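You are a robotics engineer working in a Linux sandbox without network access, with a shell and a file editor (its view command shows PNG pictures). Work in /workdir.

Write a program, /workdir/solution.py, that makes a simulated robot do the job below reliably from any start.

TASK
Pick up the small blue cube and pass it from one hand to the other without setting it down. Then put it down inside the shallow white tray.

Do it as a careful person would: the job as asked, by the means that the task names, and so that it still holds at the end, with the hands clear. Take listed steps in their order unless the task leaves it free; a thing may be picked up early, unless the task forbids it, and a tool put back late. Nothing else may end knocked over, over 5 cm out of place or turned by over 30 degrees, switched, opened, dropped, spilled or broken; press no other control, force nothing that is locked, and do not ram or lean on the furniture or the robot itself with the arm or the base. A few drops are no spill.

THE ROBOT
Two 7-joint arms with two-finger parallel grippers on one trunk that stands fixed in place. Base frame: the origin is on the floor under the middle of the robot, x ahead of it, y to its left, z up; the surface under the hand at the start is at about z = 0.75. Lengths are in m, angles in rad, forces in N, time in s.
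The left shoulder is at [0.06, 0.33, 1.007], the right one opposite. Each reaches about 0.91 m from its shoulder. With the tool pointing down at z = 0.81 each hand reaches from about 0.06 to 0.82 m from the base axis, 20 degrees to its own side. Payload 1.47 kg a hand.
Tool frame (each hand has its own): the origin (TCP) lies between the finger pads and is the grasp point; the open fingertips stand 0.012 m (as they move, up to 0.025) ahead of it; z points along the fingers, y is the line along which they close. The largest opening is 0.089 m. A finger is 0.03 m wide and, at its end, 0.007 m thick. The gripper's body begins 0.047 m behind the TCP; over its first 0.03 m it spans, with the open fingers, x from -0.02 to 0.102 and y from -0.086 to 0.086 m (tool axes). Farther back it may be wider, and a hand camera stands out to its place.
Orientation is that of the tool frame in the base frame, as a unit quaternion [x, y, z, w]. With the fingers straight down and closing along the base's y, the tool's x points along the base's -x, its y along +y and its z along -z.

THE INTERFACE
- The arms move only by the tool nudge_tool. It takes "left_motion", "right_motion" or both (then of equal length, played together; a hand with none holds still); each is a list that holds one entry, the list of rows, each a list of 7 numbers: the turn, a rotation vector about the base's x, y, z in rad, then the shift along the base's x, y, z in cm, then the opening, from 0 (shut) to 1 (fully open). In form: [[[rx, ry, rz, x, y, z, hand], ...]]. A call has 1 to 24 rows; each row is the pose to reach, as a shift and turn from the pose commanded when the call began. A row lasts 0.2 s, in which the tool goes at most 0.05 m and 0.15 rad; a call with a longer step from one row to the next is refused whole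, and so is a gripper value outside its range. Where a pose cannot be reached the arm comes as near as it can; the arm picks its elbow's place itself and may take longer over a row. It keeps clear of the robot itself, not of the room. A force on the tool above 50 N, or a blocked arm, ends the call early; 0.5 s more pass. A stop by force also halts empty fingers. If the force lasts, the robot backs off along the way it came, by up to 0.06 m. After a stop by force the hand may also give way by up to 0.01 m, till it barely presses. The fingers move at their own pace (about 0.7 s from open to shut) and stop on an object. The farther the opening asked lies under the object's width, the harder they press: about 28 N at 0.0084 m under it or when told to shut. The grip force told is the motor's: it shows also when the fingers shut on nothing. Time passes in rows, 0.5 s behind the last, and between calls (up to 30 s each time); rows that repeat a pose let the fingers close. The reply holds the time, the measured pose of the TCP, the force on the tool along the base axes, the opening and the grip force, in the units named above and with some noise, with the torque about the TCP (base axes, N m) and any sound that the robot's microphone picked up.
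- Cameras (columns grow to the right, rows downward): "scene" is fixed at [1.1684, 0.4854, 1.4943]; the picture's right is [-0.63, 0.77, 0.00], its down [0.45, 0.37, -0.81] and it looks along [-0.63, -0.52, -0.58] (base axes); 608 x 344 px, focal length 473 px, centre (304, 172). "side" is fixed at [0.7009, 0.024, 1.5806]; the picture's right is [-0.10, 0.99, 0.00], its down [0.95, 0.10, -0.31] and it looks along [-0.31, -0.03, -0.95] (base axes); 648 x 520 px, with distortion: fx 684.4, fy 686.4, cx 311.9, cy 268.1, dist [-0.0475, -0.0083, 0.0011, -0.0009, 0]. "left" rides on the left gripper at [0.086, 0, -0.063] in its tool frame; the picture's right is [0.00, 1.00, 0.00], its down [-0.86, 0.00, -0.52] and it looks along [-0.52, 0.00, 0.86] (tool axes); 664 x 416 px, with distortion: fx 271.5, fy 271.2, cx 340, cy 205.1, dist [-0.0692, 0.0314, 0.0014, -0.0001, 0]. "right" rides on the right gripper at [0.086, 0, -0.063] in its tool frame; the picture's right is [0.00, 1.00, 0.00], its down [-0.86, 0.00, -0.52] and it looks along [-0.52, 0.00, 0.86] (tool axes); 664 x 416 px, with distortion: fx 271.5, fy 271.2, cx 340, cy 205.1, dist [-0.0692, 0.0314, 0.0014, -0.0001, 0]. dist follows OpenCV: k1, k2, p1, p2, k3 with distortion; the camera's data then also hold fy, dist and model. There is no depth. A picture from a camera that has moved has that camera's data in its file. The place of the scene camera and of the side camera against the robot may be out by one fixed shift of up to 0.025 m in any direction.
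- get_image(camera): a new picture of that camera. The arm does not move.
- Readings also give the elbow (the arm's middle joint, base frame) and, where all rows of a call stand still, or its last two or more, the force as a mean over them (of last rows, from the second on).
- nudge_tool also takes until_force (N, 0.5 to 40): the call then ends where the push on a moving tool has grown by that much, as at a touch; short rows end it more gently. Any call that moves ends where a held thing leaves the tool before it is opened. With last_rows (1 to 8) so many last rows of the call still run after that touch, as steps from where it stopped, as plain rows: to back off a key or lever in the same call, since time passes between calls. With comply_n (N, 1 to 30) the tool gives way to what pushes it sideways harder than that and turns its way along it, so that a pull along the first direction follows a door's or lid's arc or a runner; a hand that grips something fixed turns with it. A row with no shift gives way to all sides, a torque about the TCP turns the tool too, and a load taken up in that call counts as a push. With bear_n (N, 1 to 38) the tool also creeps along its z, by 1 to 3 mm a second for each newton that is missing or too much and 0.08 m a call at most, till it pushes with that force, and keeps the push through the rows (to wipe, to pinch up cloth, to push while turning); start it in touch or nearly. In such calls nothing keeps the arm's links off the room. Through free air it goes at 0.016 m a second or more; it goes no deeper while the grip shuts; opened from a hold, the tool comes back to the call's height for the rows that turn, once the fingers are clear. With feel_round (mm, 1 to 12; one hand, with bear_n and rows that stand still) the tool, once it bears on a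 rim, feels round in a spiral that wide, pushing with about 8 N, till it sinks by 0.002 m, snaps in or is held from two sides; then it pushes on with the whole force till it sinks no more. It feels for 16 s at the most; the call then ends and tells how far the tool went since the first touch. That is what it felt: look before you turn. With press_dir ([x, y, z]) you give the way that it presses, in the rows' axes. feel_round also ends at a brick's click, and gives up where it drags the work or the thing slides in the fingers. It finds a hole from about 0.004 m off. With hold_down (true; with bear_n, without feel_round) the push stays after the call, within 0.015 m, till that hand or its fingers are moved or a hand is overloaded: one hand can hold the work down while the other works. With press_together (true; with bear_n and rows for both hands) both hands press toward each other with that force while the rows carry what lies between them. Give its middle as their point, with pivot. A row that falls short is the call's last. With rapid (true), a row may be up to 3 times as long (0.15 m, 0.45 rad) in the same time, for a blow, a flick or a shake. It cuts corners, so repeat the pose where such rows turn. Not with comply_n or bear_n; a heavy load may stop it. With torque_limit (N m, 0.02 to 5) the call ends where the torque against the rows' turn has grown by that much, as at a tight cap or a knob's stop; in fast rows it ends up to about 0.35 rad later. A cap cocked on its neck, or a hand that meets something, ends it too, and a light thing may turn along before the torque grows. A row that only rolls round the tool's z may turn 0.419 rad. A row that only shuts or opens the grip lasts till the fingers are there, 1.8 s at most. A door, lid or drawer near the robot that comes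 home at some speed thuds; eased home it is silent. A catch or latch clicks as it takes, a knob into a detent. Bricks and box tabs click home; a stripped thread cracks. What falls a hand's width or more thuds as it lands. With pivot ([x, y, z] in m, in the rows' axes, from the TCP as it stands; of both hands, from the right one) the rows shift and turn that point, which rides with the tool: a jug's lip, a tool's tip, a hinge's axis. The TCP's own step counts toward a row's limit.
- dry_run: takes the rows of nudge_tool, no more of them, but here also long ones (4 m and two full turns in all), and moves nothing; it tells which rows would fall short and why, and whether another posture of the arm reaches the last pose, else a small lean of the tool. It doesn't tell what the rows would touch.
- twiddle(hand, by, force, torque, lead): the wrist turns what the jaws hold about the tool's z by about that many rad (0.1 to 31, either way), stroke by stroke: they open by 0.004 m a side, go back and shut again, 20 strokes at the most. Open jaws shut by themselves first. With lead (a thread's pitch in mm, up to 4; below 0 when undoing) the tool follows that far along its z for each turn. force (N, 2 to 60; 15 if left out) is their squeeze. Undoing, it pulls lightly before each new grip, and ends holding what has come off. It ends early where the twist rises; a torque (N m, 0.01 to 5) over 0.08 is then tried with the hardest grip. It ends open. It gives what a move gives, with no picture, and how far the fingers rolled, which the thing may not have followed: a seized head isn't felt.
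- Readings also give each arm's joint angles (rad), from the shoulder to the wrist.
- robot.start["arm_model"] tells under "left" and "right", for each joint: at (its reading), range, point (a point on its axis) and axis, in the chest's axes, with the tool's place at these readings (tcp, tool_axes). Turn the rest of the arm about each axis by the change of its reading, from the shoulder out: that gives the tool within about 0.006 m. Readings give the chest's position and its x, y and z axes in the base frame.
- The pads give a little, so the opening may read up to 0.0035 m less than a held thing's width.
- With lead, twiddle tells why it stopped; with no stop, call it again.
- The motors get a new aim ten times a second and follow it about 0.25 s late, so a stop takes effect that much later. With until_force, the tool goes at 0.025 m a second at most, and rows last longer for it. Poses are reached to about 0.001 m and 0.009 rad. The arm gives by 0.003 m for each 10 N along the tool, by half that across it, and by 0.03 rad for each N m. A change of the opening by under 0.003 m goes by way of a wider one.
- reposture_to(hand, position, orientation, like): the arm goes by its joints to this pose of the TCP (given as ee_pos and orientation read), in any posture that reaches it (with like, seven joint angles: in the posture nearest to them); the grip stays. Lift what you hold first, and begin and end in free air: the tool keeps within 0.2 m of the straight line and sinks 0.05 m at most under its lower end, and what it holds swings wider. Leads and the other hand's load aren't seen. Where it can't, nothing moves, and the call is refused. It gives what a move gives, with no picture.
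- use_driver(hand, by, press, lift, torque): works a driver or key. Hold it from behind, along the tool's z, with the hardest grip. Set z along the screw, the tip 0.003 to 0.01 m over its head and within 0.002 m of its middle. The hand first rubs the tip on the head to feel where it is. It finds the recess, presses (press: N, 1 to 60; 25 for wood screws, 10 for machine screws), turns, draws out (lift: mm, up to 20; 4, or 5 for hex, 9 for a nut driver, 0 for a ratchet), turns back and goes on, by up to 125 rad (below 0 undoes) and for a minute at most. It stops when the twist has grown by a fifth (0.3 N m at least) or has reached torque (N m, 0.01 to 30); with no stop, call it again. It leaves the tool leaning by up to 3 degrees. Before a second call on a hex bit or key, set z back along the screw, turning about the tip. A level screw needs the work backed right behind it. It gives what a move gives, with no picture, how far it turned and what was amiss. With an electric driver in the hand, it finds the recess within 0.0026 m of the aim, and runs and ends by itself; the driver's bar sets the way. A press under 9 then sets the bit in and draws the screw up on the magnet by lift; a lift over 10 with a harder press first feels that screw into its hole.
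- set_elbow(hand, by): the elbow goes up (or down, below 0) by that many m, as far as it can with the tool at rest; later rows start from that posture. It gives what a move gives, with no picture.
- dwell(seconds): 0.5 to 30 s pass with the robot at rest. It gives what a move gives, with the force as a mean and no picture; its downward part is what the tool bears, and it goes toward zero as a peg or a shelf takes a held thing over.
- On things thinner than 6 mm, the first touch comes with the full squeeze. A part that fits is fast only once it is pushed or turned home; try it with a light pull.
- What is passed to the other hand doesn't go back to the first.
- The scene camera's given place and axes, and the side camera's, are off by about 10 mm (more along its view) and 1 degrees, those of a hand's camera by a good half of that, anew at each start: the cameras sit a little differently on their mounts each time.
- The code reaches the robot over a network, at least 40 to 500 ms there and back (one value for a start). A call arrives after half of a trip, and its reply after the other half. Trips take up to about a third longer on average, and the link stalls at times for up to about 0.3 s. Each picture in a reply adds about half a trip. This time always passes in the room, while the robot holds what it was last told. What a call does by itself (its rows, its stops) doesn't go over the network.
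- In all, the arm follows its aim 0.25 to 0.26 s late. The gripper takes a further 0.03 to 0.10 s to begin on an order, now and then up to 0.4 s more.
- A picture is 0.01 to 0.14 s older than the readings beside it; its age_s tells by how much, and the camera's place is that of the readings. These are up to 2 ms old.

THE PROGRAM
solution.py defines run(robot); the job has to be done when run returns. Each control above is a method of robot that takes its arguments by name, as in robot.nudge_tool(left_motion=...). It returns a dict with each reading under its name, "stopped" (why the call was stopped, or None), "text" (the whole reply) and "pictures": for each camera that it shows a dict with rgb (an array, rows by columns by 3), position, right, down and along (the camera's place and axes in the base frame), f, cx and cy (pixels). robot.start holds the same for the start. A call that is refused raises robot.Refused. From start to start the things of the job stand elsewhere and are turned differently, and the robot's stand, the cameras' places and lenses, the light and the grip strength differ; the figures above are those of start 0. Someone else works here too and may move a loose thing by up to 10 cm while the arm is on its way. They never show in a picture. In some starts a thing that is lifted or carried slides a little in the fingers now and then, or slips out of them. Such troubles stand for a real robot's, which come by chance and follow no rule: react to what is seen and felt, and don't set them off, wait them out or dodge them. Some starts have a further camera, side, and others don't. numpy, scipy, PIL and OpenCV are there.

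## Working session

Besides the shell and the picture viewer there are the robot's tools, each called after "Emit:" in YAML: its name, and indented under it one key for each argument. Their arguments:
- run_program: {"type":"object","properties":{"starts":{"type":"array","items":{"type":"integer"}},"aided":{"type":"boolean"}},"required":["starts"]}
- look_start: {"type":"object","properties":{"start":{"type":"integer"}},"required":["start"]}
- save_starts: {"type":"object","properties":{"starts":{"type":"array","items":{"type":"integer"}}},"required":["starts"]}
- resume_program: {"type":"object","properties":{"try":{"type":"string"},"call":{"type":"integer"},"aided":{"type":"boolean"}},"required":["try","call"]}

Start 0 reads:
t: 0.0
left_ee_pos: [0.4358, 0.1559, 1.0628]
left_orientation: [0.0, 1.0, 0.0, 0.0]
left_ft_force: [0.8, -0.3, 0.0]
left_moment: [0.02, 0.03, 0.0]
left_width: 0.0889
left_finger_force: 0.0
left_joint angles: [0.698, -0.229, -0.234, 2.0, -0.054, 1.365, -2.66]
left_elbow: [0.0528, 0.3524, 1.3029]
right_ee_pos: [0.5791, -0.3263, 0.9978]
right_orientation: [0.0, 1.0, 0.0, 0.0]
right_ft_force: [0.5, 0.3, 0.3]
right_moment: [-0.03, 0.0, -0.01]
right_width: 0.089
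right_finger_force: 0.1
right_joint angles: [1.977, -0.768, -1.539, 1.723, -0.771, 1.484, -2.606]
right_elbow: [0.1878, -0.4945, 1.2216]
chest position: [0.0001, 0.0001, 1.007]
chest axes: [[1.0, 0.0, 0.0], [0.0, 1.0, 0.0], [0.0, 0.0, 1.0]]
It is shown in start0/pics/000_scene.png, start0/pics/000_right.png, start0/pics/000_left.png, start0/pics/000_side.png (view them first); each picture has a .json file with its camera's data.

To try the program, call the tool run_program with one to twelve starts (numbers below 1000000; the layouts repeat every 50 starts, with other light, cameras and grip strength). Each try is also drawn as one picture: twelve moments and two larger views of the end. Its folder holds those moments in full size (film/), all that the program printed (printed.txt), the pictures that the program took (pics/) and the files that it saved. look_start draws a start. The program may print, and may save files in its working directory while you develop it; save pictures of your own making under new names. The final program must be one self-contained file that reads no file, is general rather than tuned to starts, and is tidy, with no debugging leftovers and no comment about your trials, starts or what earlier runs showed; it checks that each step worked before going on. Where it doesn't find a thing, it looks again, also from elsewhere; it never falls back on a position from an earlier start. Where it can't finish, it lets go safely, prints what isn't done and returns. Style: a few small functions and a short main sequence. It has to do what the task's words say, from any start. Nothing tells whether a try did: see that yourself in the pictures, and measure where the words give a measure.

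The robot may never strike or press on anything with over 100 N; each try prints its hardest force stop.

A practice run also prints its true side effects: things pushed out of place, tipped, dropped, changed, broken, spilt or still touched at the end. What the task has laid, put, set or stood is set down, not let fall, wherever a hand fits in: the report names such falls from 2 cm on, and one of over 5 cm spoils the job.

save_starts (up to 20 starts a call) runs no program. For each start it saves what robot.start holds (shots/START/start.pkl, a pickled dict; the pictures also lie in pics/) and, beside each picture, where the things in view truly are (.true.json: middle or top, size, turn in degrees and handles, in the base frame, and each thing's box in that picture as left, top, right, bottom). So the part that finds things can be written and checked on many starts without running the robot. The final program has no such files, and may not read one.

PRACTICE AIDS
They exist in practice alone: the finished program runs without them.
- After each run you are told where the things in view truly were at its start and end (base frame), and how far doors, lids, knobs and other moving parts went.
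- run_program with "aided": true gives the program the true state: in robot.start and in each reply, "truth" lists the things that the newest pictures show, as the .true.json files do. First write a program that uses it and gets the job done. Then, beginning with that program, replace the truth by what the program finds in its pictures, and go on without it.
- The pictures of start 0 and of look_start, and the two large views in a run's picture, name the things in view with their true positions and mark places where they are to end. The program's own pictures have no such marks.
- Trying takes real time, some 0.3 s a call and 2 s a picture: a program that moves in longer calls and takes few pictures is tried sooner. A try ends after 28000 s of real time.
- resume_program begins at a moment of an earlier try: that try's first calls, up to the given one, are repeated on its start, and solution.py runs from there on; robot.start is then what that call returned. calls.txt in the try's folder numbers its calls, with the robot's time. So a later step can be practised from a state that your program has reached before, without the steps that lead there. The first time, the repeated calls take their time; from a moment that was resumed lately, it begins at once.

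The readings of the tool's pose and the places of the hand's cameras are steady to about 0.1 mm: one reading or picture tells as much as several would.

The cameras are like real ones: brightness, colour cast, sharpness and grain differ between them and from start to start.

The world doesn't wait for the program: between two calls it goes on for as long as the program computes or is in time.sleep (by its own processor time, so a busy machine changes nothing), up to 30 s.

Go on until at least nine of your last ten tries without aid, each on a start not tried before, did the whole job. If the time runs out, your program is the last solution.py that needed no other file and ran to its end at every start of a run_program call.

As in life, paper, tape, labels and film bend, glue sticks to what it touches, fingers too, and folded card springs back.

```bash
cd /workdir; ls -laR . | head -50; for f in start0/pics/*.json; do echo $f; cat $f; echo; done; nproc; python3 -c "import cv2, scipy, numpy; print(cv2.__version__, scipy.__version__, numpy.__version__)"
```

```text
.:
total 16
drwxr-xr-x  4 agent agent 4096 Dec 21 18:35 .
drwxr-xr-x 22 root  root  4096 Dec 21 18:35 ..
drwxr-xr-x  2 agent agent 4096 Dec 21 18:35 pics
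drwxr-xr-x  3 agent agent 4096 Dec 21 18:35 start0

./pics:
total 8
drwxr-xr-x 2 agent agent 4096 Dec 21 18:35 .
drwxr-xr-x 4 agent agent 4096 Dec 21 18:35 ..

./start0:
total 12
drwxr-xr-x 3 agent agent 4096 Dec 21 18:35 .
drwxr-xr-x 4 agent agent 4096 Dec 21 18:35 ..
drwxr-xr-x 2 agent agent 4096 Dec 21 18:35 pics

./start0/pics:
total 1416
drwxr-xr-x 2 agent agent   4096 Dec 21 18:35 .
drwxr-xr-x 3 agent agent   4096 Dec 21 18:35 ..
-rw-r--r-- 1 agent agent    275 Jan  1  1970 000_left.json
-rw-r--r-- 1 agent agent 344441 Jan  1  1970 000_left.png
-rw-r--r-- 1 agent agent    269 Jan  1  1970 000_right.json
-rw-r--r-- 1 agent agent 345238 Jan  1  1970 000_right.png
-rw-r--r-- 1 agent agent    195 Jan  1  1970 000_scene.json
-rw-r--r-- 1 agent agent 323527 Jan  1  1970 000_scene.png
-rw-r--r-- 1 agent agent    276 Jan  1  1970 000_side.json
-rw-r--r-- 1 agent agent 403892 Jan  1  1970 000_side.png
start0/pics/000_left.json
{"position": [0.3492, 0.1565, 1.1253], "right": [0.0003, 1.0, 0.0001], "down": [0.8555, -0.0004, 0.5177], "along": [0.5177, -0.0001, -0.8555], "f": 271.5, "cx": 340.0, "cy": 205.1, "fy": 271.2, "dist": [-0.0692, 0.0314, 0.0014, -0.0001, 0], "model": "radial", "age_s": 0.081}
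start0/pics/000_right.json
{"position": [0.4936, -0.3263, 1.0603], "right": [0.0011, 1.0, 0.0007], "down": [0.855, -0.0012, 0.5186], "along": [0.5186, 0.0, -0.855], "f": 271.5, "cx": 340.0, "cy": 205.1, "fy": 271.2, "dist": [-0.0692, 0.0314, 0.0014, -0.0001, 0], "model": "radial", "age_s": 0.08}
start0/pics/000_scene.json
{"position": [1.1684, 0.4854, 1.4943], "right": [-0.6338, 0.7735, 0.0], "down": [0.4486, 0.3676, -0.8146], "along": [-0.6301, -0.5163, -0.58], "f": 472.6, "cx": 304.0, "cy": 172.0, "age_s": 0.08}
start0/pics/000_side.json
{"position": [0.7009, 0.024, 1.5806], "right": [-0.1023, 0.9948, 0.0], "down": [0.9462, 0.0973, -0.3086], "along": [-0.307, -0.0316, -0.9512], "f": 684.4, "cx": 311.9, "cy": 268.1, "fy": 686.4, "dist": [-0.0475, -0.0083, 0.0011, -0.0009, 0], "model": "radial", "age_s": 0.072}
2
4.12.0 1.16.1 2.3.5
```

View /workdir/start0/pics/000_scene.png

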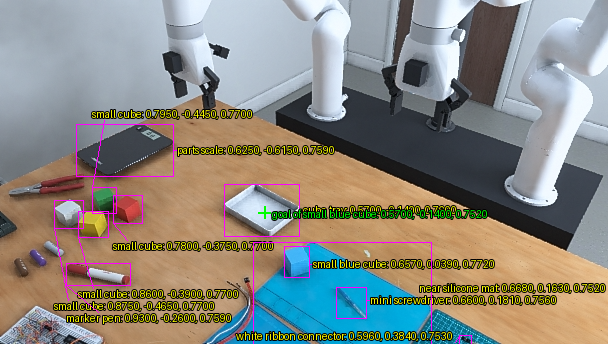

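View /workdir/start0/pics/000_right.png

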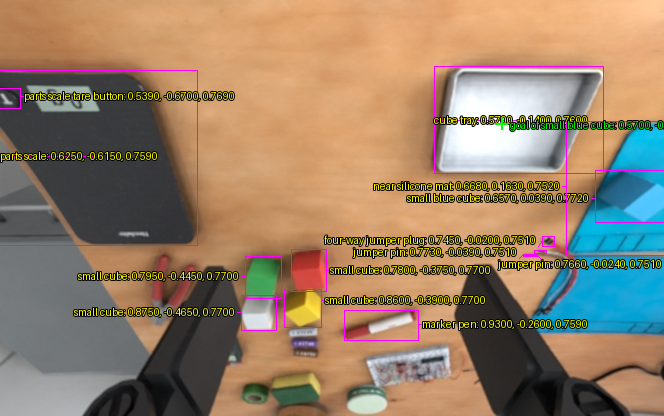

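View /workdir/start0/pics/000_left.png

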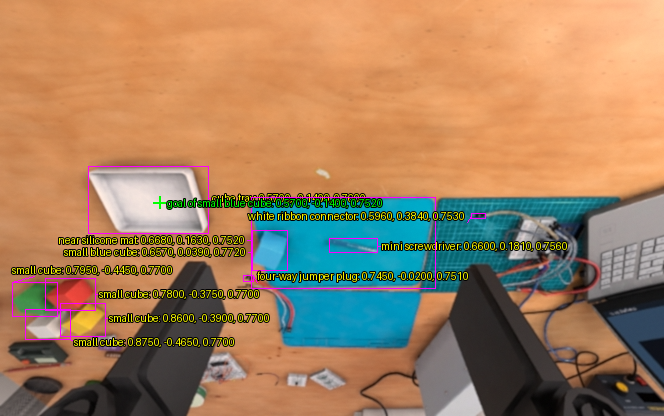

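View /workdir/start0/pics/000_side.png

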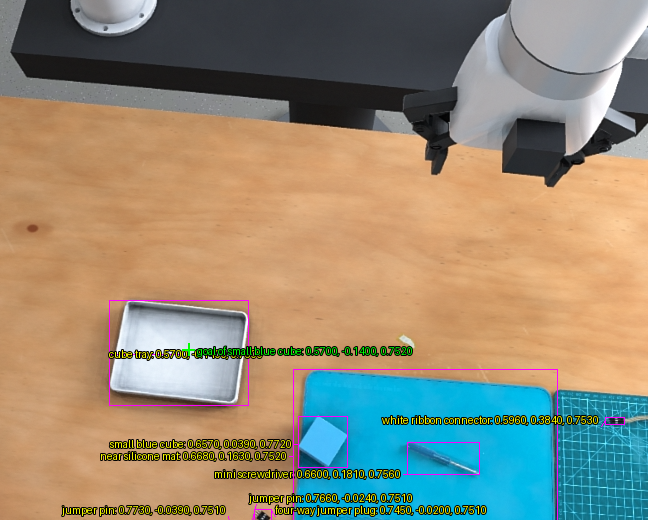

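Emit:
save_starts:
  starts: [0,1,2,3,4,5,6,7,8,9,10,11,12,13,14,15,16,17,18,19]

```text
shots/0: start.pkl, pics/000_scene.true.json, pics/000_right.true.json, pics/000_left.true.json, pics/000_side.true.json
shots/1: start.pkl, pics/000_scene.true.json, pics/000_right.true.json, pics/000_left.true.json, pics/000_side.true.json
shots/2: start.pkl, pics/000_scene.true.json, pics/000_right.true.json, pics/000_left.true.json, pics/000_side.true.json
shots/3: start.pkl, pics/000_scene.true.json, pics/000_right.true.json, pics/000_left.true.json, pics/000_side.true.json
shots/4: start.pkl, pics/000_scene.true.json, pics/000_right.true.json, pics/000_left.true.json, pics/000_side.true.json
shots/5: start.pkl, pics/000_scene.true.json, pics/000_right.true.json, pics/000_left.true.json, pics/000_side.true.json
shots/6: start.pkl, pics/000_scene.true.json, pics/000_right.true.json, pics/000_left.true.json, pics/000_side.true.json
shots/7: start.pkl, pics/000_scene.true.json, pics/000_right.true.json, pics/000_left.true.json, pics/000_side.true.json
shots/8: start.pkl, pics/000_scene.true.json, pics/000_right.true.json, pics/000_left.true.json, pics/000_side.true.json
shots/9: start.pkl, pics/000_scene.true.json, pics/000_right.true.json, pics/000_left.true.json, pics/000_side.true.json
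shots/10: start.pkl, pics/000_scene.true.json, pics/000_right.true.json, pics/000_left.true.json, pics/000_side.true.json
shots/11: start.pkl, pics/000_scene.true.json, pics/000_right.true.json, pics/000_left.true.json, pics/000_side.true.json
shots/12: start.pkl, pics/000_scene.true.json, pics/000_right.true.json, pics/000_left.true.json, pics/000_side.true.json
shots/13: start.pkl, pics/000_scene.true.json, pics/000_right.true.json, pics/000_left.true.json, pics/000_side.true.json
shots/14: start.pkl, pics/000_scene.true.json, pics/000_right.true.json, pics/000_left.true.json, pics/000_side.true.json
shots/15: start.pkl, pics/000_scene.true.json, pics/000_right.true.json, pics/000_left.true.json, pics/000_side.true.json
shots/16: start.pkl, pics/000_scene.true.json, pics/000_right.true.json, pics/000_left.true.json, pics/000_side.true.json
shots/17: start.pkl, pics/000_scene.true.json, pics/000_right.true.json, pics/000_left.true.json, pics/000_side.true.json
shots/18: start.pkl, pics/000_scene.true.json, pics/000_right.true.json, pics/000_left.true.json, pics/000_side.true.json
shots/19: start.pkl, pics/000_scene.true.json, pics/000_right.true.json, pics/000_left.true.json, pics/000_side.true.json
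```

```bash
cd /workdir; ls shots/1 shots/1/pics; cat shots/1/pics/000_scene.true.json; python3 -c "
import pickle
d=pickle.load(open('shots/1/start.pkl','rb'))
for k,v in d.items():
    if k=='pictures':
        for c,p in v.items(): print(c,{a:(b if a!='rgb' else b.shape) for a,b in p.items()})
    else: print(k,':',v)
"
```

```text
shots/1:
pics
start.pkl

shots/1/pics:
000_left.json
000_left.png
000_left.true.json
000_right.json
000_right.png
000_right.true.json
000_scene.json
000_scene.png
000_scene.true.json
000_side.json
000_side.png
000_side.true.json
{"time_s": 0.0, "things": [{"name": "small blue cube", "centre": [0.718, 0.114, 0.772], "size": [0.04, 0.04, 0.04], "yaw": 21.0, "tilt": 0, "foot_top_z": [0.752, 0.792], "box": [428, 200, 459, 238]}, {"name": "cube tray", "top": [0.62, -0.09, 0.752], "size": [0.132, 0.092], "yaw": -94.0}, {"name": "mini screwdriver", "centre": [0.711, 0.231, 0.756], "size": [0.087, 0.009, 0.008], "yaw": -106.0, "tilt": 0, "foot_top_z": [0.752, 0.759], "box": [451, 185, 485, 202]}, {"name": "near silicone mat", "centre": [0.718, 0.213, 0.752], "size": [0.296, 0.2, 0.003], "yaw": -88.0, "tilt": 0, "foot_top_z": [0.75, 0.753], "box": [381, 150, 549, 271]}, {"name": "white ribbon connector", "centre": [0.646, 0.433, 0.753], "size": [0.022, 0.008, 0.003], "yaw": -85.0, "tilt": 0, "foot_top_z": [0.752, 0.755]}, {"name": "cube tray", "centre": [0.62, -0.09, 0.76], "size": [0.15, 0.11, 0.02], "yaw": -90.0, "tilt": 0, "foot_top_z": [0.75, 0.77], "box": [261, 219, 376, 313]}, {"name": "white jumper ribbon", "centre": [0.648, 0.508, 0.771], "corners": [[0.672, 0.559, 0.783], [0.672, 0.559, 0.783], [0.645, 0.445, 0.753], [0.645, 0.445, 0.753]], "top_z": 0.79, "box": [484, 108, 520, 137]}, {"name": "purple jumper ribbon", "centre": [0.676, 0.522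, 0.774], "corners": [[0.703, 0.495, 0.753], [0.685, 0.561, 0.782], [0.67, 0.544, 0.791], [0.671, 0.494, 0.761]], "top_z": 0.792, "box": [505, 108, 526, 138]}, {"name": "purple ribbon connector", "centre": [0.716, 0.493, 0.753], "size": [0.025, 0.008, 0.003], "yaw": -8.0, "tilt": 0, "foot_top_z": [0.752, 0.755]}]}stopped : None
text : t: 0.0
left_ee_pos: [0.4652, 0.216, 1.0045]
left_orientation: [0.0, 1.0, 0.0, 0.0]
left_ft_force: [0.2, -0.2, -0.3]
left_moment: [-0.02, 0.0, 0.02]
left_width: 0.0888
left_finger_force: 0.0
left_joint angles: [1.379, -0.356, -0.977, 2.121, -0.311, 1.243, -2.606]
left_elbow: [0.0884, 0.412, 1.2939]
right_ee_pos: [0.4149, -0.2054, 1.0582]
right_orientation: [0.001, 1.0, 0.0, 0.0]
right_ft_force: [0.2, 0.7, 0.3]
right_moment: [0.02, 0.03, -0.03]
right_width: 0.0888
right_finger_force: 0.0
right_joint angles: [1.396, -0.569, -0.812, 2.11, -0.405, 1.456, -2.421]
right_elbow: [0.0765, -0.4587, 1.2728]
chest position: [0.0, 0.0001, 1.0072]
chest axes: [[1.0, -0.0002, 0.0], [0.0002, 1.0, 0.0], [0.0, 0.0, 1.0]]
t : 0.0
left_ee_pos : [0.4652, 0.216, 1.0045]
left_orientation : [0.0, 1.0, 0.0, 0.0]
left_ft_force : [0.2, -0.2, -0.3]
left_moment : [-0.02, 0.0, 0.02]
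left_width : 0.0888
left_finger_force : 0.0
left_joint angles : [1.379, -0.356, -0.977, 2.121, -0.311, 1.243, -2.606]
left_elbow : [0.0884, 0.412, 1.2939]
right_ee_pos : [0.4149, -0.2054, 1.0582]
right_orientation : [0.001, 1.0, 0.0, 0.0]
right_ft_force : [0.2, 0.7, 0.3]
right_moment : [0.02, 0.03, -0.03]
right_width : 0.0888
right_finger_force : 0.0
right_joint angles : [1.396, -0.569, -0.812, 2.11, -0.405, 1.456, -2.421]
right_elbow : [0.0765, -0.4587, 1.2728]
chest position : [0.0, 0.0001, 1.0072]
chest axes : [[1.0, -0.0002, 0.0], [0.0002, 1.0, 0.0], [0.0, 0.0, 1.0]]
scene {'position': array([ 0.9317, -0.4624,  1.281 ]), 'right': array([0.7479, 0.6638, 0.    ]), 'down': array([ 0.3858, -0.4347, -0.8138]), 'along': array([-0.5402,  0.6087, -0.5812]), 'f': 468.0, 'cx': 304.0, 'cy': 172.0, 'age_s': 0.074, 'rgb': (344, 608, 3)}
right {'position': array([ 0.3289, -0.2056,  1.1209]), 'right': array([0.0014, 1.    , 0.001 ]), 'down': array([ 0.8553, -0.0016,  0.5181]), 'along': array([ 5.181e-01,  2.000e-04, -8.553e-01]), 'f': 271.5, 'cx': 340.0, 'cy': 205.1, 'fy': 271.2, 'dist': array([-0.0692,  0.0314,  0.0014, -0.0001,  0.    ]), 'model': 'radial', 'age_s': 0.079, 'rgb': (416, 664, 3)}
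left {'position': array([0.3792, 0.2162, 1.067 ]), 'right': array([9.0e-04, 1.0e+00, 1.2e-03]), 'down': array([ 0.8557, -0.0013,  0.5176]), 'along': array([ 5.176e-01,  6.000e-04, -8.557e-01]), 'f': 271.5, 'cx': 340.0, 'cy': 205.1, 'fy': 271.2, 'dist': array([-0.0692,  0.0314,  0.0014, -0.0001,  0.    ]), 'model': 'radial', 'age_s': 0.096, 'rgb': (416, 664, 3)}
side {'position': array([0.7433, 0.0505, 1.5925]), 'right': array([-0.1288,  0.9917,  0.    ]), 'down': array([ 0.9478,  0.1231, -0.2942]), 'along': array([-0.2917, -0.0379, -0.9557]), 'f': 665.5, 'cx': 311.9, 'cy': 268.1, 'fy': 667.4, 'dist': array([-0.0475, -0.0083,  0.0011, -0.0009,  0.    ]), 'model': 'radial', 'age_s': 0.089, 'rgb': (520, 648, 3)}
arm_model : {'left': {'at': [1.37846, -0.35675, -0.97686, 2.1197, -0.31084, 1.24267, -2.60647], 'range': [[-3.05433, 3.05433], [-2.02458, 2.05949], [-3.05433, 3.05433], [-0.05236, 3.15905], [-3.05433, 3.05433], [-1.65806, 3.10669], [-3.05433, 3.05433]], 'point': [[0.06, 0.33, 0.0], [0.06, 0.33, 0.0], [0.0404, 0.4304, 0.2746], [0.0884, 0.4117, 0.2848], [0.3998, 0.2546, 0.2443], [0.3998, 0.2546, 0.2443], [0.4652, 0.2159, 0.1473]], 'axis': [[0.0, 0.0, -1.0], [0.9816, 0.1911, 0.0], [0.0667, -0.3428, -0.937], [0.4008, 0.8692, -0.2894], [-0.8143, 0.4828, 0.3222], [0.51, 0.8602, 0.0001], [-0.0001, 0.0, 1.0]], 'slides': [False, False, False, False, False, False, False], 'tcp': [0.4652, 0.2159, -0.0025], 'tool_axes': [[-1.0, 0.0002, -0.0001], [0.0002, 1.0, 0.0], [0.0001, 0.0, -1.0]]}, 'right': {'at': [1.39626, -0.56828, -0.81105, 2.10975, -0.40439, 1.45578, -2.4213], 'range': [[-3.05433, 3.05433], [-2.02458, 2.05949], [-3.05433, 3.05433], [-0.05236, 3.15905], [-3.05433, 3.05433], [-1.65806, 3.10669], [-3.05433, 3.05433]], 'point': [[0.06, -0.33, 0.0], [0.06, -0.33, 0.0], [0.0326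, -0.4853, 0.2469], [0.0754, -0.4619, 0.2664], [0.3575, -0.2552, 0.298], [0.3575, -0.2552, 0.298], [0.4147, -0.2052, 0.2011]], 'axis': [[0.0, 0.0, 1.0], [-0.9848, 0.1736, 0.0], [-0.0935, -0.53, 0.8428], [-0.5722, 0.7213, 0.3902], [0.7472, 0.6546, -0.1144], [-0.659, 0.7521, -0.0008], [0.0008, -0.0004, -1.0]], 'slides': [False, False, False, False, False, False, False], 'tcp': [0.4149, -0.2052, 0.0513], 'tool_axes': [[-1.0, 0.0007, -0.0008], [0.0007, 1.0, -0.0004], [0.0008, -0.0004, -1.0]]}}
```

Emit:
save_starts:
  starts: [20,21,22,23,24,25,26,27,28,29,30,31,32,33,34]

```text
shots/20: start.pkl, pics/000_scene.true.json, pics/000_right.true.json, pics/000_left.true.json, pics/000_side.true.json
shots/21: start.pkl, pics/000_scene.true.json, pics/000_right.true.json, pics/000_left.true.json, pics/000_side.true.json
shots/22: start.pkl, pics/000_scene.true.json, pics/000_right.true.json, pics/000_left.true.json, pics/000_side.true.json
shots/23: start.pkl, pics/000_scene.true.json, pics/000_right.true.json, pics/000_left.true.json, pics/000_side.true.json
shots/24: start.pkl, pics/000_scene.true.json, pics/000_right.true.json, pics/000_left.true.json, pics/000_side.true.json
shots/25: start.pkl, pics/000_scene.true.json, pics/000_right.true.json, pics/000_left.true.json, pics/000_side.true.json
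shots/26: start.pkl, pics/000_scene.true.json, pics/000_right.true.json, pics/000_left.true.json, pics/000_side.true.json
shots/27: start.pkl, pics/000_scene.true.json, pics/000_right.true.json, pics/000_left.true.json, pics/000_side.true.json
shots/28: start.pkl, pics/000_scene.true.json, pics/000_right.true.json, pics/000_left.true.json, pics/000_side.true.json
shots/29: start.pkl, pics/000_scene.true.json, pics/000_right.true.json, pics/000_left.true.json, pics/000_side.true.json
shots/30: start.pkl, pics/000_scene.true.json, pics/000_right.true.json, pics/000_left.true.json, pics/000_side.true.json
shots/31: start.pkl, pics/000_scene.true.json, pics/000_right.true.json, pics/000_left.true.json, pics/000_side.true.json
shots/32: start.pkl, pics/000_scene.true.json, pics/000_right.true.json, pics/000_left.true.json, pics/000_side.true.json
shots/33: start.pkl, pics/000_scene.true.json, pics/000_right.true.json, pics/000_left.true.json, pics/000_side.true.json
shots/34: start.pkl, pics/000_scene.true.json, pics/000_right.true.json, pics/000_left.true.json, pics/000_side.true.json
```

```bash
cd /workdir; cat > summ.py <<'E'
import pickle,json,glob,os,numpy as np
for s in sorted(int(x) for x in os.listdir('shots')):
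    d=pickle.load(open(f'shots/{s}/start.pkl','rb'))
    T={}
    seen={}
    for f in glob.glob(f'shots/{s}/pics/*.true.json'):
        cam=f.split('000_')[1].split('.')[0]
        for t in json.load(open(f))['things']:
            if 'centre' in t:
                T[t['name']+(str(t['centre']) if t['name']=='small cube' else '')]=t
                if 'box' in t: seen.setdefault(t['name'],[]).append(cam)
    c=T.get('small blue cube');t=T.get('cube tray')
    print(s,list(d['pictures']),'L',d['left_ee_pos'],'R',d['right_ee_pos'])
    print('    cube',c and (c['centre'],c['size'],c['yaw'],c['foot_top_z']),seen.get('small blue cube'),'tray',t and (t['centre'],t['size'],t['yaw']),seen.get('cube tray'))
E
python3 summ.py
```

```text
0 ['scene', 'right', 'left', 'side'] L [0.4358, 0.1559, 1.0628] R [0.5791, -0.3263, 0.9978]
    cube ([0.657, 0.039, 0.772], [0.04, 0.04, 0.04], -117.0, [0.752, 0.793]) ['side', 'scene', 'right', 'left'] tray ([0.57, -0.14, 0.76], [0.15, 0.11, 0.02], -90.0) ['side', 'scene', 'right', 'left']
1 ['scene', 'right', 'left', 'side'] L [0.4652, 0.216, 1.0045] R [0.4149, -0.2054, 1.0582]
    cube ([0.718, 0.114, 0.772], [0.04, 0.04, 0.04], 21.0, [0.752, 0.792]) ['side', 'scene', 'right', 'left'] tray ([0.62, -0.09, 0.76], [0.15, 0.11, 0.02], -90.0) ['side', 'scene', 'right', 'left']
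2 ['scene', 'right', 'left', 'side'] L [0.4503, 0.2872, 1.0244] R [0.4428, -0.1344, 0.9796]
    cube ([0.668, 0.265, 0.772], [0.04, 0.04, 0.04], -32.0, [0.752, 0.792]) ['side', 'scene', 'right', 'left'] tray ([0.62, -0.14, 0.76], [0.15, 0.11, 0.02], -90.0) ['side', 'scene', 'right', 'left']
3 ['scene', 'right', 'left', 'side'] L [0.4658, 0.3025, 0.9755] R [0.3817, -0.088, 1.0631]
    cube ([0.725, 0.249, 0.773], [0.04, 0.04, 0.04], 179.0, [0.752, 0.794]) ['side', 'scene', 'right', 'left'] tray ([0.57, -0.09, 0.76], [0.15, 0.11, 0.02], -90.0) ['side', 'scene', 'right', 'left']
4 ['scene', 'right', 'left', 'side'] L [0.4385, 0.1479, 1.0527] R [0.5717, -0.3118, 0.9869]
    cube ([0.713, 0.07, 0.772], [0.04, 0.04, 0.04], 130.0, [0.752, 0.792]) ['side', 'scene', 'right', 'left'] tray ([0.62, -0.14, 0.76], [0.15, 0.11, 0.02], -90.0) ['side', 'scene', 'right', 'left']
5 ['scene', 'right', 'left', 'side'] L [0.4252, 0.1829, 1.0364] R [0.4491, -0.1115, 0.9932]
    cube ([0.608, 0.247, 0.772], [0.04, 0.04, 0.04], 85.0, [0.752, 0.792]) ['side', 'scene', 'right', 'left'] tray ([0.57, -0.14, 0.76], [0.15, 0.11, 0.02], -90.0) ['side', 'scene', 'right', 'left']
6 ['scene', 'right', 'left', 'side'] L [0.4092, 0.2159, 1.0772] R [0.4208, -0.1928, 1.069]
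    cube ([0.64, 0.213, 0.772], [0.04, 0.04, 0.04], -84.0, [0.752, 0.792]) ['side', 'scene', 'right', 'left'] tray ([0.62, -0.19, 0.76], [0.15, 0.11, 0.02], -90.0) ['side', 'scene', 'right', 'left']
7 ['scene', 'right', 'left', 'side'] L [0.4303, 0.17, 1.0309] R [0.4202, -0.1942, 1.0395]
    cube ([0.691, 0.033, 0.772], [0.04, 0.04, 0.04], 76.0, [0.752, 0.792]) ['side', 'scene', 'right', 'left'] tray ([0.62, -0.19, 0.76], [0.15, 0.11, 0.02], -90.0) ['side', 'scene', 'right', 'left']
8 ['scene', 'right', 'left', 'side'] L [0.4143, 0.2064, 1.0533] R [0.4462, -0.1229, 1.0502]
    cube ([0.641, 0.27, 0.772], [0.04, 0.04, 0.04], 87.0, [0.752, 0.792]) ['side', 'scene', 'right', 'left'] tray ([0.62, -0.09, 0.76], [0.15, 0.11, 0.02], -90.0) ['side', 'scene', 'right', 'left']
9 ['scene', 'right', 'left', 'side'] L [0.5798, 0.2216, 0.9912] R [0.54, -0.2934, 0.9895]
    cube ([0.7, 0.036, 0.772], [0.04, 0.04, 0.04], -34.0, [0.752, 0.792]) ['side', 'scene', 'right', 'left'] tray ([0.62, -0.19, 0.76], [0.15, 0.11, 0.02], -90.0) ['side', 'scene', 'right', 'left']
10 ['scene', 'right', 'left', 'side'] L [0.3283, 0.6275, 0.9733] R [0.4336, -0.1624, 1.0587]
    cube ([0.823, 0.256, 0.773], [0.04, 0.04, 0.04], 88.0, [0.752, 0.794]) ['side', 'scene', 'right'] tray ([0.67, -0.14, 0.76], [0.15, 0.11, 0.02], -90.0) ['side', 'scene', 'right']
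11 ['scene', 'right', 'left', 'side'] L [0.4092, 0.2165, 1.0494] R [0.4331, -0.1632, 1.03]
    cube ([0.719, 0.114, 0.773], [0.04, 0.04, 0.04], 178.0, [0.752, 0.793]) ['side', 'scene', 'right', 'left'] tray ([0.57, -0.14, 0.76], [0.15, 0.11, 0.02], -90.0) ['side', 'scene', 'right', 'left']
12 ['scene', 'right', 'left', 'side'] L [0.4205, 0.1928, 1.0669] R [0.4415, -0.1385, 1.0306]
    cube ([0.584, 0.221, 0.772], [0.04, 0.04, 0.04], -87.0, [0.752, 0.793]) ['side', 'scene', 'right', 'left'] tray ([0.57, -0.09, 0.76], [0.15, 0.11, 0.02], -90.0) ['side', 'scene', 'right', 'left']
13 ['scene', 'right', 'left', 'side'] L [0.4247, 0.1839, 1.0183] R [0.4366, -0.1533, 1.0232]
    cube ([0.775, 0.087, 0.772], [0.04, 0.04, 0.04], 107.0, [0.752, 0.792]) ['side', 'scene', 'left'] tray ([0.67, -0.14, 0.76], [0.15, 0.11, 0.02], -90.0) ['side', 'scene', 'right', 'left']
14 ['scene', 'right', 'left', 'side'] L [0.4289, 0.1735, 1.0486] R [0.4045, -0.2253, 1.0778]
    cube ([0.828, 0.098, 0.773], [0.04, 0.04, 0.04], 20.0, [0.752, 0.794]) ['side', 'scene', 'left'] tray ([0.67, -0.19, 0.76], [0.15, 0.11, 0.02], -90.0) ['side', 'scene', 'right', 'left']
15 ['scene', 'right', 'left', 'side'] L [0.3186, 0.6358, 1.0509] R [0.485, -0.1201, 0.9974]
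    cube ([0.712, 0.286, 0.772], [0.04, 0.04, 0.04], 6.0, [0.752, 0.792]) ['side', 'scene', 'right', 'left'] tray ([0.62, -0.14, 0.76], [0.15, 0.11, 0.02], -90.0) ['side', 'scene', 'right']
16 ['scene', 'right', 'left', 'side'] L [0.3938, 0.2429, 1.062] R [0.4496, -0.1099, 0.9741]
    cube ([0.649, 0.262, 0.772], [0.04, 0.04, 0.04], -157.0, [0.752, 0.792]) ['side', 'scene', 'right', 'left'] tray ([0.62, -0.14, 0.76], [0.15, 0.11, 0.02], -90.0) ['side', 'scene', 'right', 'left']
17 ['scene', 'right', 'left', 'side'] L [0.4642, 0.2825, 0.9946] R [0.4368, -0.1539, 1.0504]
    cube ([0.669, 0.273, 0.772], [0.04, 0.04, 0.04], -178.0, [0.752, 0.792]) ['side', 'scene', 'right', 'left'] tray ([0.62, -0.14, 0.76], [0.15, 0.11, 0.02], -90.0) ['side', 'scene', 'right', 'left']
18 ['scene', 'right', 'left', 'side'] L [0.4854, 0.2231, 1.0002] R [0.5002, -0.2197, 0.9872]
    cube ([0.663, 0.114, 0.772], [0.04, 0.04, 0.04], 17.0, [0.752, 0.792]) ['side', 'scene', 'right', 'left'] tray ([0.57, -0.09, 0.76], [0.15, 0.11, 0.02], -90.0) ['side', 'scene', 'right', 'left']
19 ['scene', 'right', 'left', 'side'] L [0.5489, 0.2179, 0.9877] R [0.377, -0.1056, 1.0667]
    cube ([0.718, 0.141, 0.772], [0.04, 0.04, 0.04], 126.0, [0.752, 0.792]) ['side', 'scene', 'left'] tray ([0.67, -0.09, 0.76], [0.15, 0.11, 0.02], -90.0) ['side', 'scene', 'right', 'left']
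20 ['scene', 'right', 'left', 'side'] L [0.5775, 0.2805, 0.9931] R [0.4365, -0.1544, 1.0605]
    cube ([0.83, 0.16, 0.773], [0.04, 0.04, 0.04], -177.0, [0.752, 0.794]) ['side', 'scene', 'left'] tray None None
21 ['scene', 'right', 'left', 'side'] L [0.3916, 0.2468, 1.0776] R [0.5166, -0.1931, 0.9697]
    cube ([0.606, 0.279, 0.772], [0.04, 0.04, 0.04], 71.0, [0.752, 0.792]) ['side', 'scene', 'left'] tray ([0.57, -0.14, 0.76], [0.15, 0.11, 0.02], -90.0) ['side', 'scene', 'right', 'left']
22 ['scene', 'right', 'left', 'side'] L [0.44, 0.1435, 1.0127] R [0.4129, -0.2092, 1.0431]
    cube ([0.692, 0.081, 0.772], [0.04, 0.04, 0.04], 179.0, [0.752, 0.793]) ['side', 'scene', 'right', 'left'] tray ([0.62, -0.09, 0.76], [0.15, 0.11, 0.02], -90.0) ['side', 'scene', 'right', 'left']
23 ['scene', 'right', 'left', 'side'] L [0.4062, 0.2219, 1.0589] R [0.4453, -0.1257, 1.0458]
    cube ([0.655, 0.17, 0.772], [0.04, 0.04, 0.04], -92.0, [0.752, 0.792]) ['side', 'scene', 'right', 'left'] tray ([0.62, -0.09, 0.76], [0.15, 0.11, 0.02], -90.0) ['side', 'scene', 'right', 'left']
24 ['scene', 'right', 'left', 'side'] L [0.3198, 0.6349, 0.9935] R [0.4407, -0.1422, 0.9875]
    cube ([0.71, 0.277, 0.773], [0.04, 0.04, 0.04], -76.0, [0.752, 0.793]) ['side', 'scene', 'right', 'left'] tray ([0.57, -0.14, 0.76], [0.15, 0.11, 0.02], -90.0) ['side', 'scene', 'right']
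25 ['scene', 'right', 'left', 'side'] L [0.4511, 0.6669, 1.0646] R [0.4078, -0.2187, 1.07]
    cube ([0.778, 0.128, 0.773], [0.04, 0.04, 0.04], -144.0, [0.752, 0.794]) ['side', 'scene', 'right', 'left'] tray None None
26 ['scene', 'right', 'left', 'side'] L [0.3857, 0.2555, 1.0776] R [0.4443, -0.1298, 1.061]
    cube ([0.637, 0.276, 0.772], [0.04, 0.04, 0.04], 31.0, [0.752, 0.793]) ['side', 'scene', 'right', 'left'] tray ([0.62, -0.14, 0.76], [0.15, 0.11, 0.02], -90.0) ['side', 'scene', 'right', 'left']
27 ['scene', 'right', 'left', 'side'] L [0.4325, 0.1649, 1.016] R [0.4327, -0.1645, 1.0665]
    cube ([0.801, 0.103, 0.772], [0.04, 0.04, 0.04], 121.0, [0.752, 0.792]) ['side', 'scene', 'left'] tray ([0.67, -0.09, 0.76], [0.15, 0.11, 0.02], -90.0) ['side', 'scene', 'right', 'left']
28 ['scene', 'right', 'left', 'side'] L [0.4295, 0.1724, 1.0265] R [0.4352, -0.1573, 1.0393]
    cube ([0.732, 0.123, 0.772], [0.04, 0.04, 0.04], -111.0, [0.752, 0.792]) ['side', 'scene', 'right', 'left'] tray ([0.62, -0.09, 0.76], [0.15, 0.11, 0.02], -90.0) ['side', 'scene', 'right', 'left']
29 ['scene', 'right', 'left', 'side'] L [0.408, 0.2185, 1.0777] R [0.4504, -0.1067, 1.0428]
    cube ([0.692, 0.262, 0.772], [0.04, 0.04, 0.04], -150.0, [0.752, 0.793]) ['side', 'scene', 'right', 'left'] tray ([0.67, -0.09, 0.76], [0.15, 0.11, 0.02], -90.0) ['side', 'scene', 'right', 'left']
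30 ['scene', 'right', 'left', 'side'] L [0.4658, 0.262, 0.9898] R [0.4406, -0.1419, 1.0147]
    cube ([0.612, 0.134, 0.772], [0.04, 0.04, 0.04], 20.0, [0.752, 0.792]) ['side', 'scene', 'right', 'left'] tray ([0.57, -0.09, 0.76], [0.15, 0.11, 0.02], -90.0) ['side', 'scene', 'right', 'left']
31 ['scene', 'right', 'left', 'side'] L [0.4566, 0.2318, 1.0456] R [0.4381, -0.1495, 0.9917]
    cube ([0.773, 0.133, 0.773], [0.04, 0.04, 0.04], 54.0, [0.752, 0.794]) ['side', 'scene', 'left'] tray ([0.62, -0.14, 0.76], [0.15, 0.11, 0.02], -90.0) ['side', 'scene', 'right', 'left']
32 ['scene', 'right', 'left', 'side'] L [0.5568, 0.3493, 0.9963] R [0.4592, -0.0575, 1.014]
    cube ([0.583, 0.338, 0.773], [0.04, 0.04, 0.04], -1.0, [0.753, 0.793]) ['side', 'scene', 'right', 'left'] tray ([0.57, -0.09, 0.76], [0.15, 0.11, 0.02], -90.0) ['side', 'scene', 'right', 'left']
33 ['scene', 'right', 'left', 'side'] L [0.4169, 0.2012, 1.0374] R [0.4351, -0.1581, 1.0322]
    cube ([0.719, 0.192, 0.773], [0.04, 0.04, 0.04], -28.0, [0.752, 0.794]) ['side', 'scene', 'right', 'left'] tray ([0.57, -0.09, 0.76], [0.15, 0.11, 0.02], -90.0) ['side', 'scene', 'right', 'left']
34 ['scene', 'right', 'left', 'side'] L [0.3226, 0.6324, 1.0311] R [0.4313, -0.1681, 1.0734]
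    cube ([0.704, 0.27, 0.772], [0.04, 0.04, 0.04], 17.0, [0.752, 0.792]) ['side', 'scene', 'right', 'left'] tray ([0.62, -0.14, 0.76], [0.15, 0.11, 0.02], -90.0) ['side', 'scene', 'right']
```

```bash
cd /workdir; mkdir -p view; cat > mont.py <<'E'
import pickle,sys,numpy as np,cv2
def mont(ims,cols,name):
    h=max(i.shape[0] for i in ims);w=max(i.shape[1] for i in ims)
    rows=-(-len(ims)//cols)
    M=np.zeros((rows*h,cols*w,3),np.uint8)
    for k,i in enumerate(ims):
        M[(k//cols)*h:(k//cols)*h+i.shape[0],(k%cols)*w:(k%cols)*w+i.shape[1]]=i
    cv2.imwrite(name,M[...,::-1])
if __name__=='__main__':
    cam=sys.argv[1]; ims=[]
    for s in sys.argv[3:]:
        d=pickle.load(open(f'shots/{s}/start.pkl','rb'))
        im=np.ascontiguousarray(d['pictures'][cam]['rgb']).copy()
        cv2.putText(im,s,(5,25),0,0.9,(255,0,0),2); ims.append(im)
    mont(ims,3,sys.argv[2])
E
python3 mont.py scene view/a.png 1 2 3 4 5 6 7 10 13 14 20 25; python3 mont.py left view/b.png 1 2 3 4 5 6 7 10 13 14 20 25;  python3 mont.py side view/c.png 1 2 3 10 14 20 25 32 33
```

```text
(no output)
```

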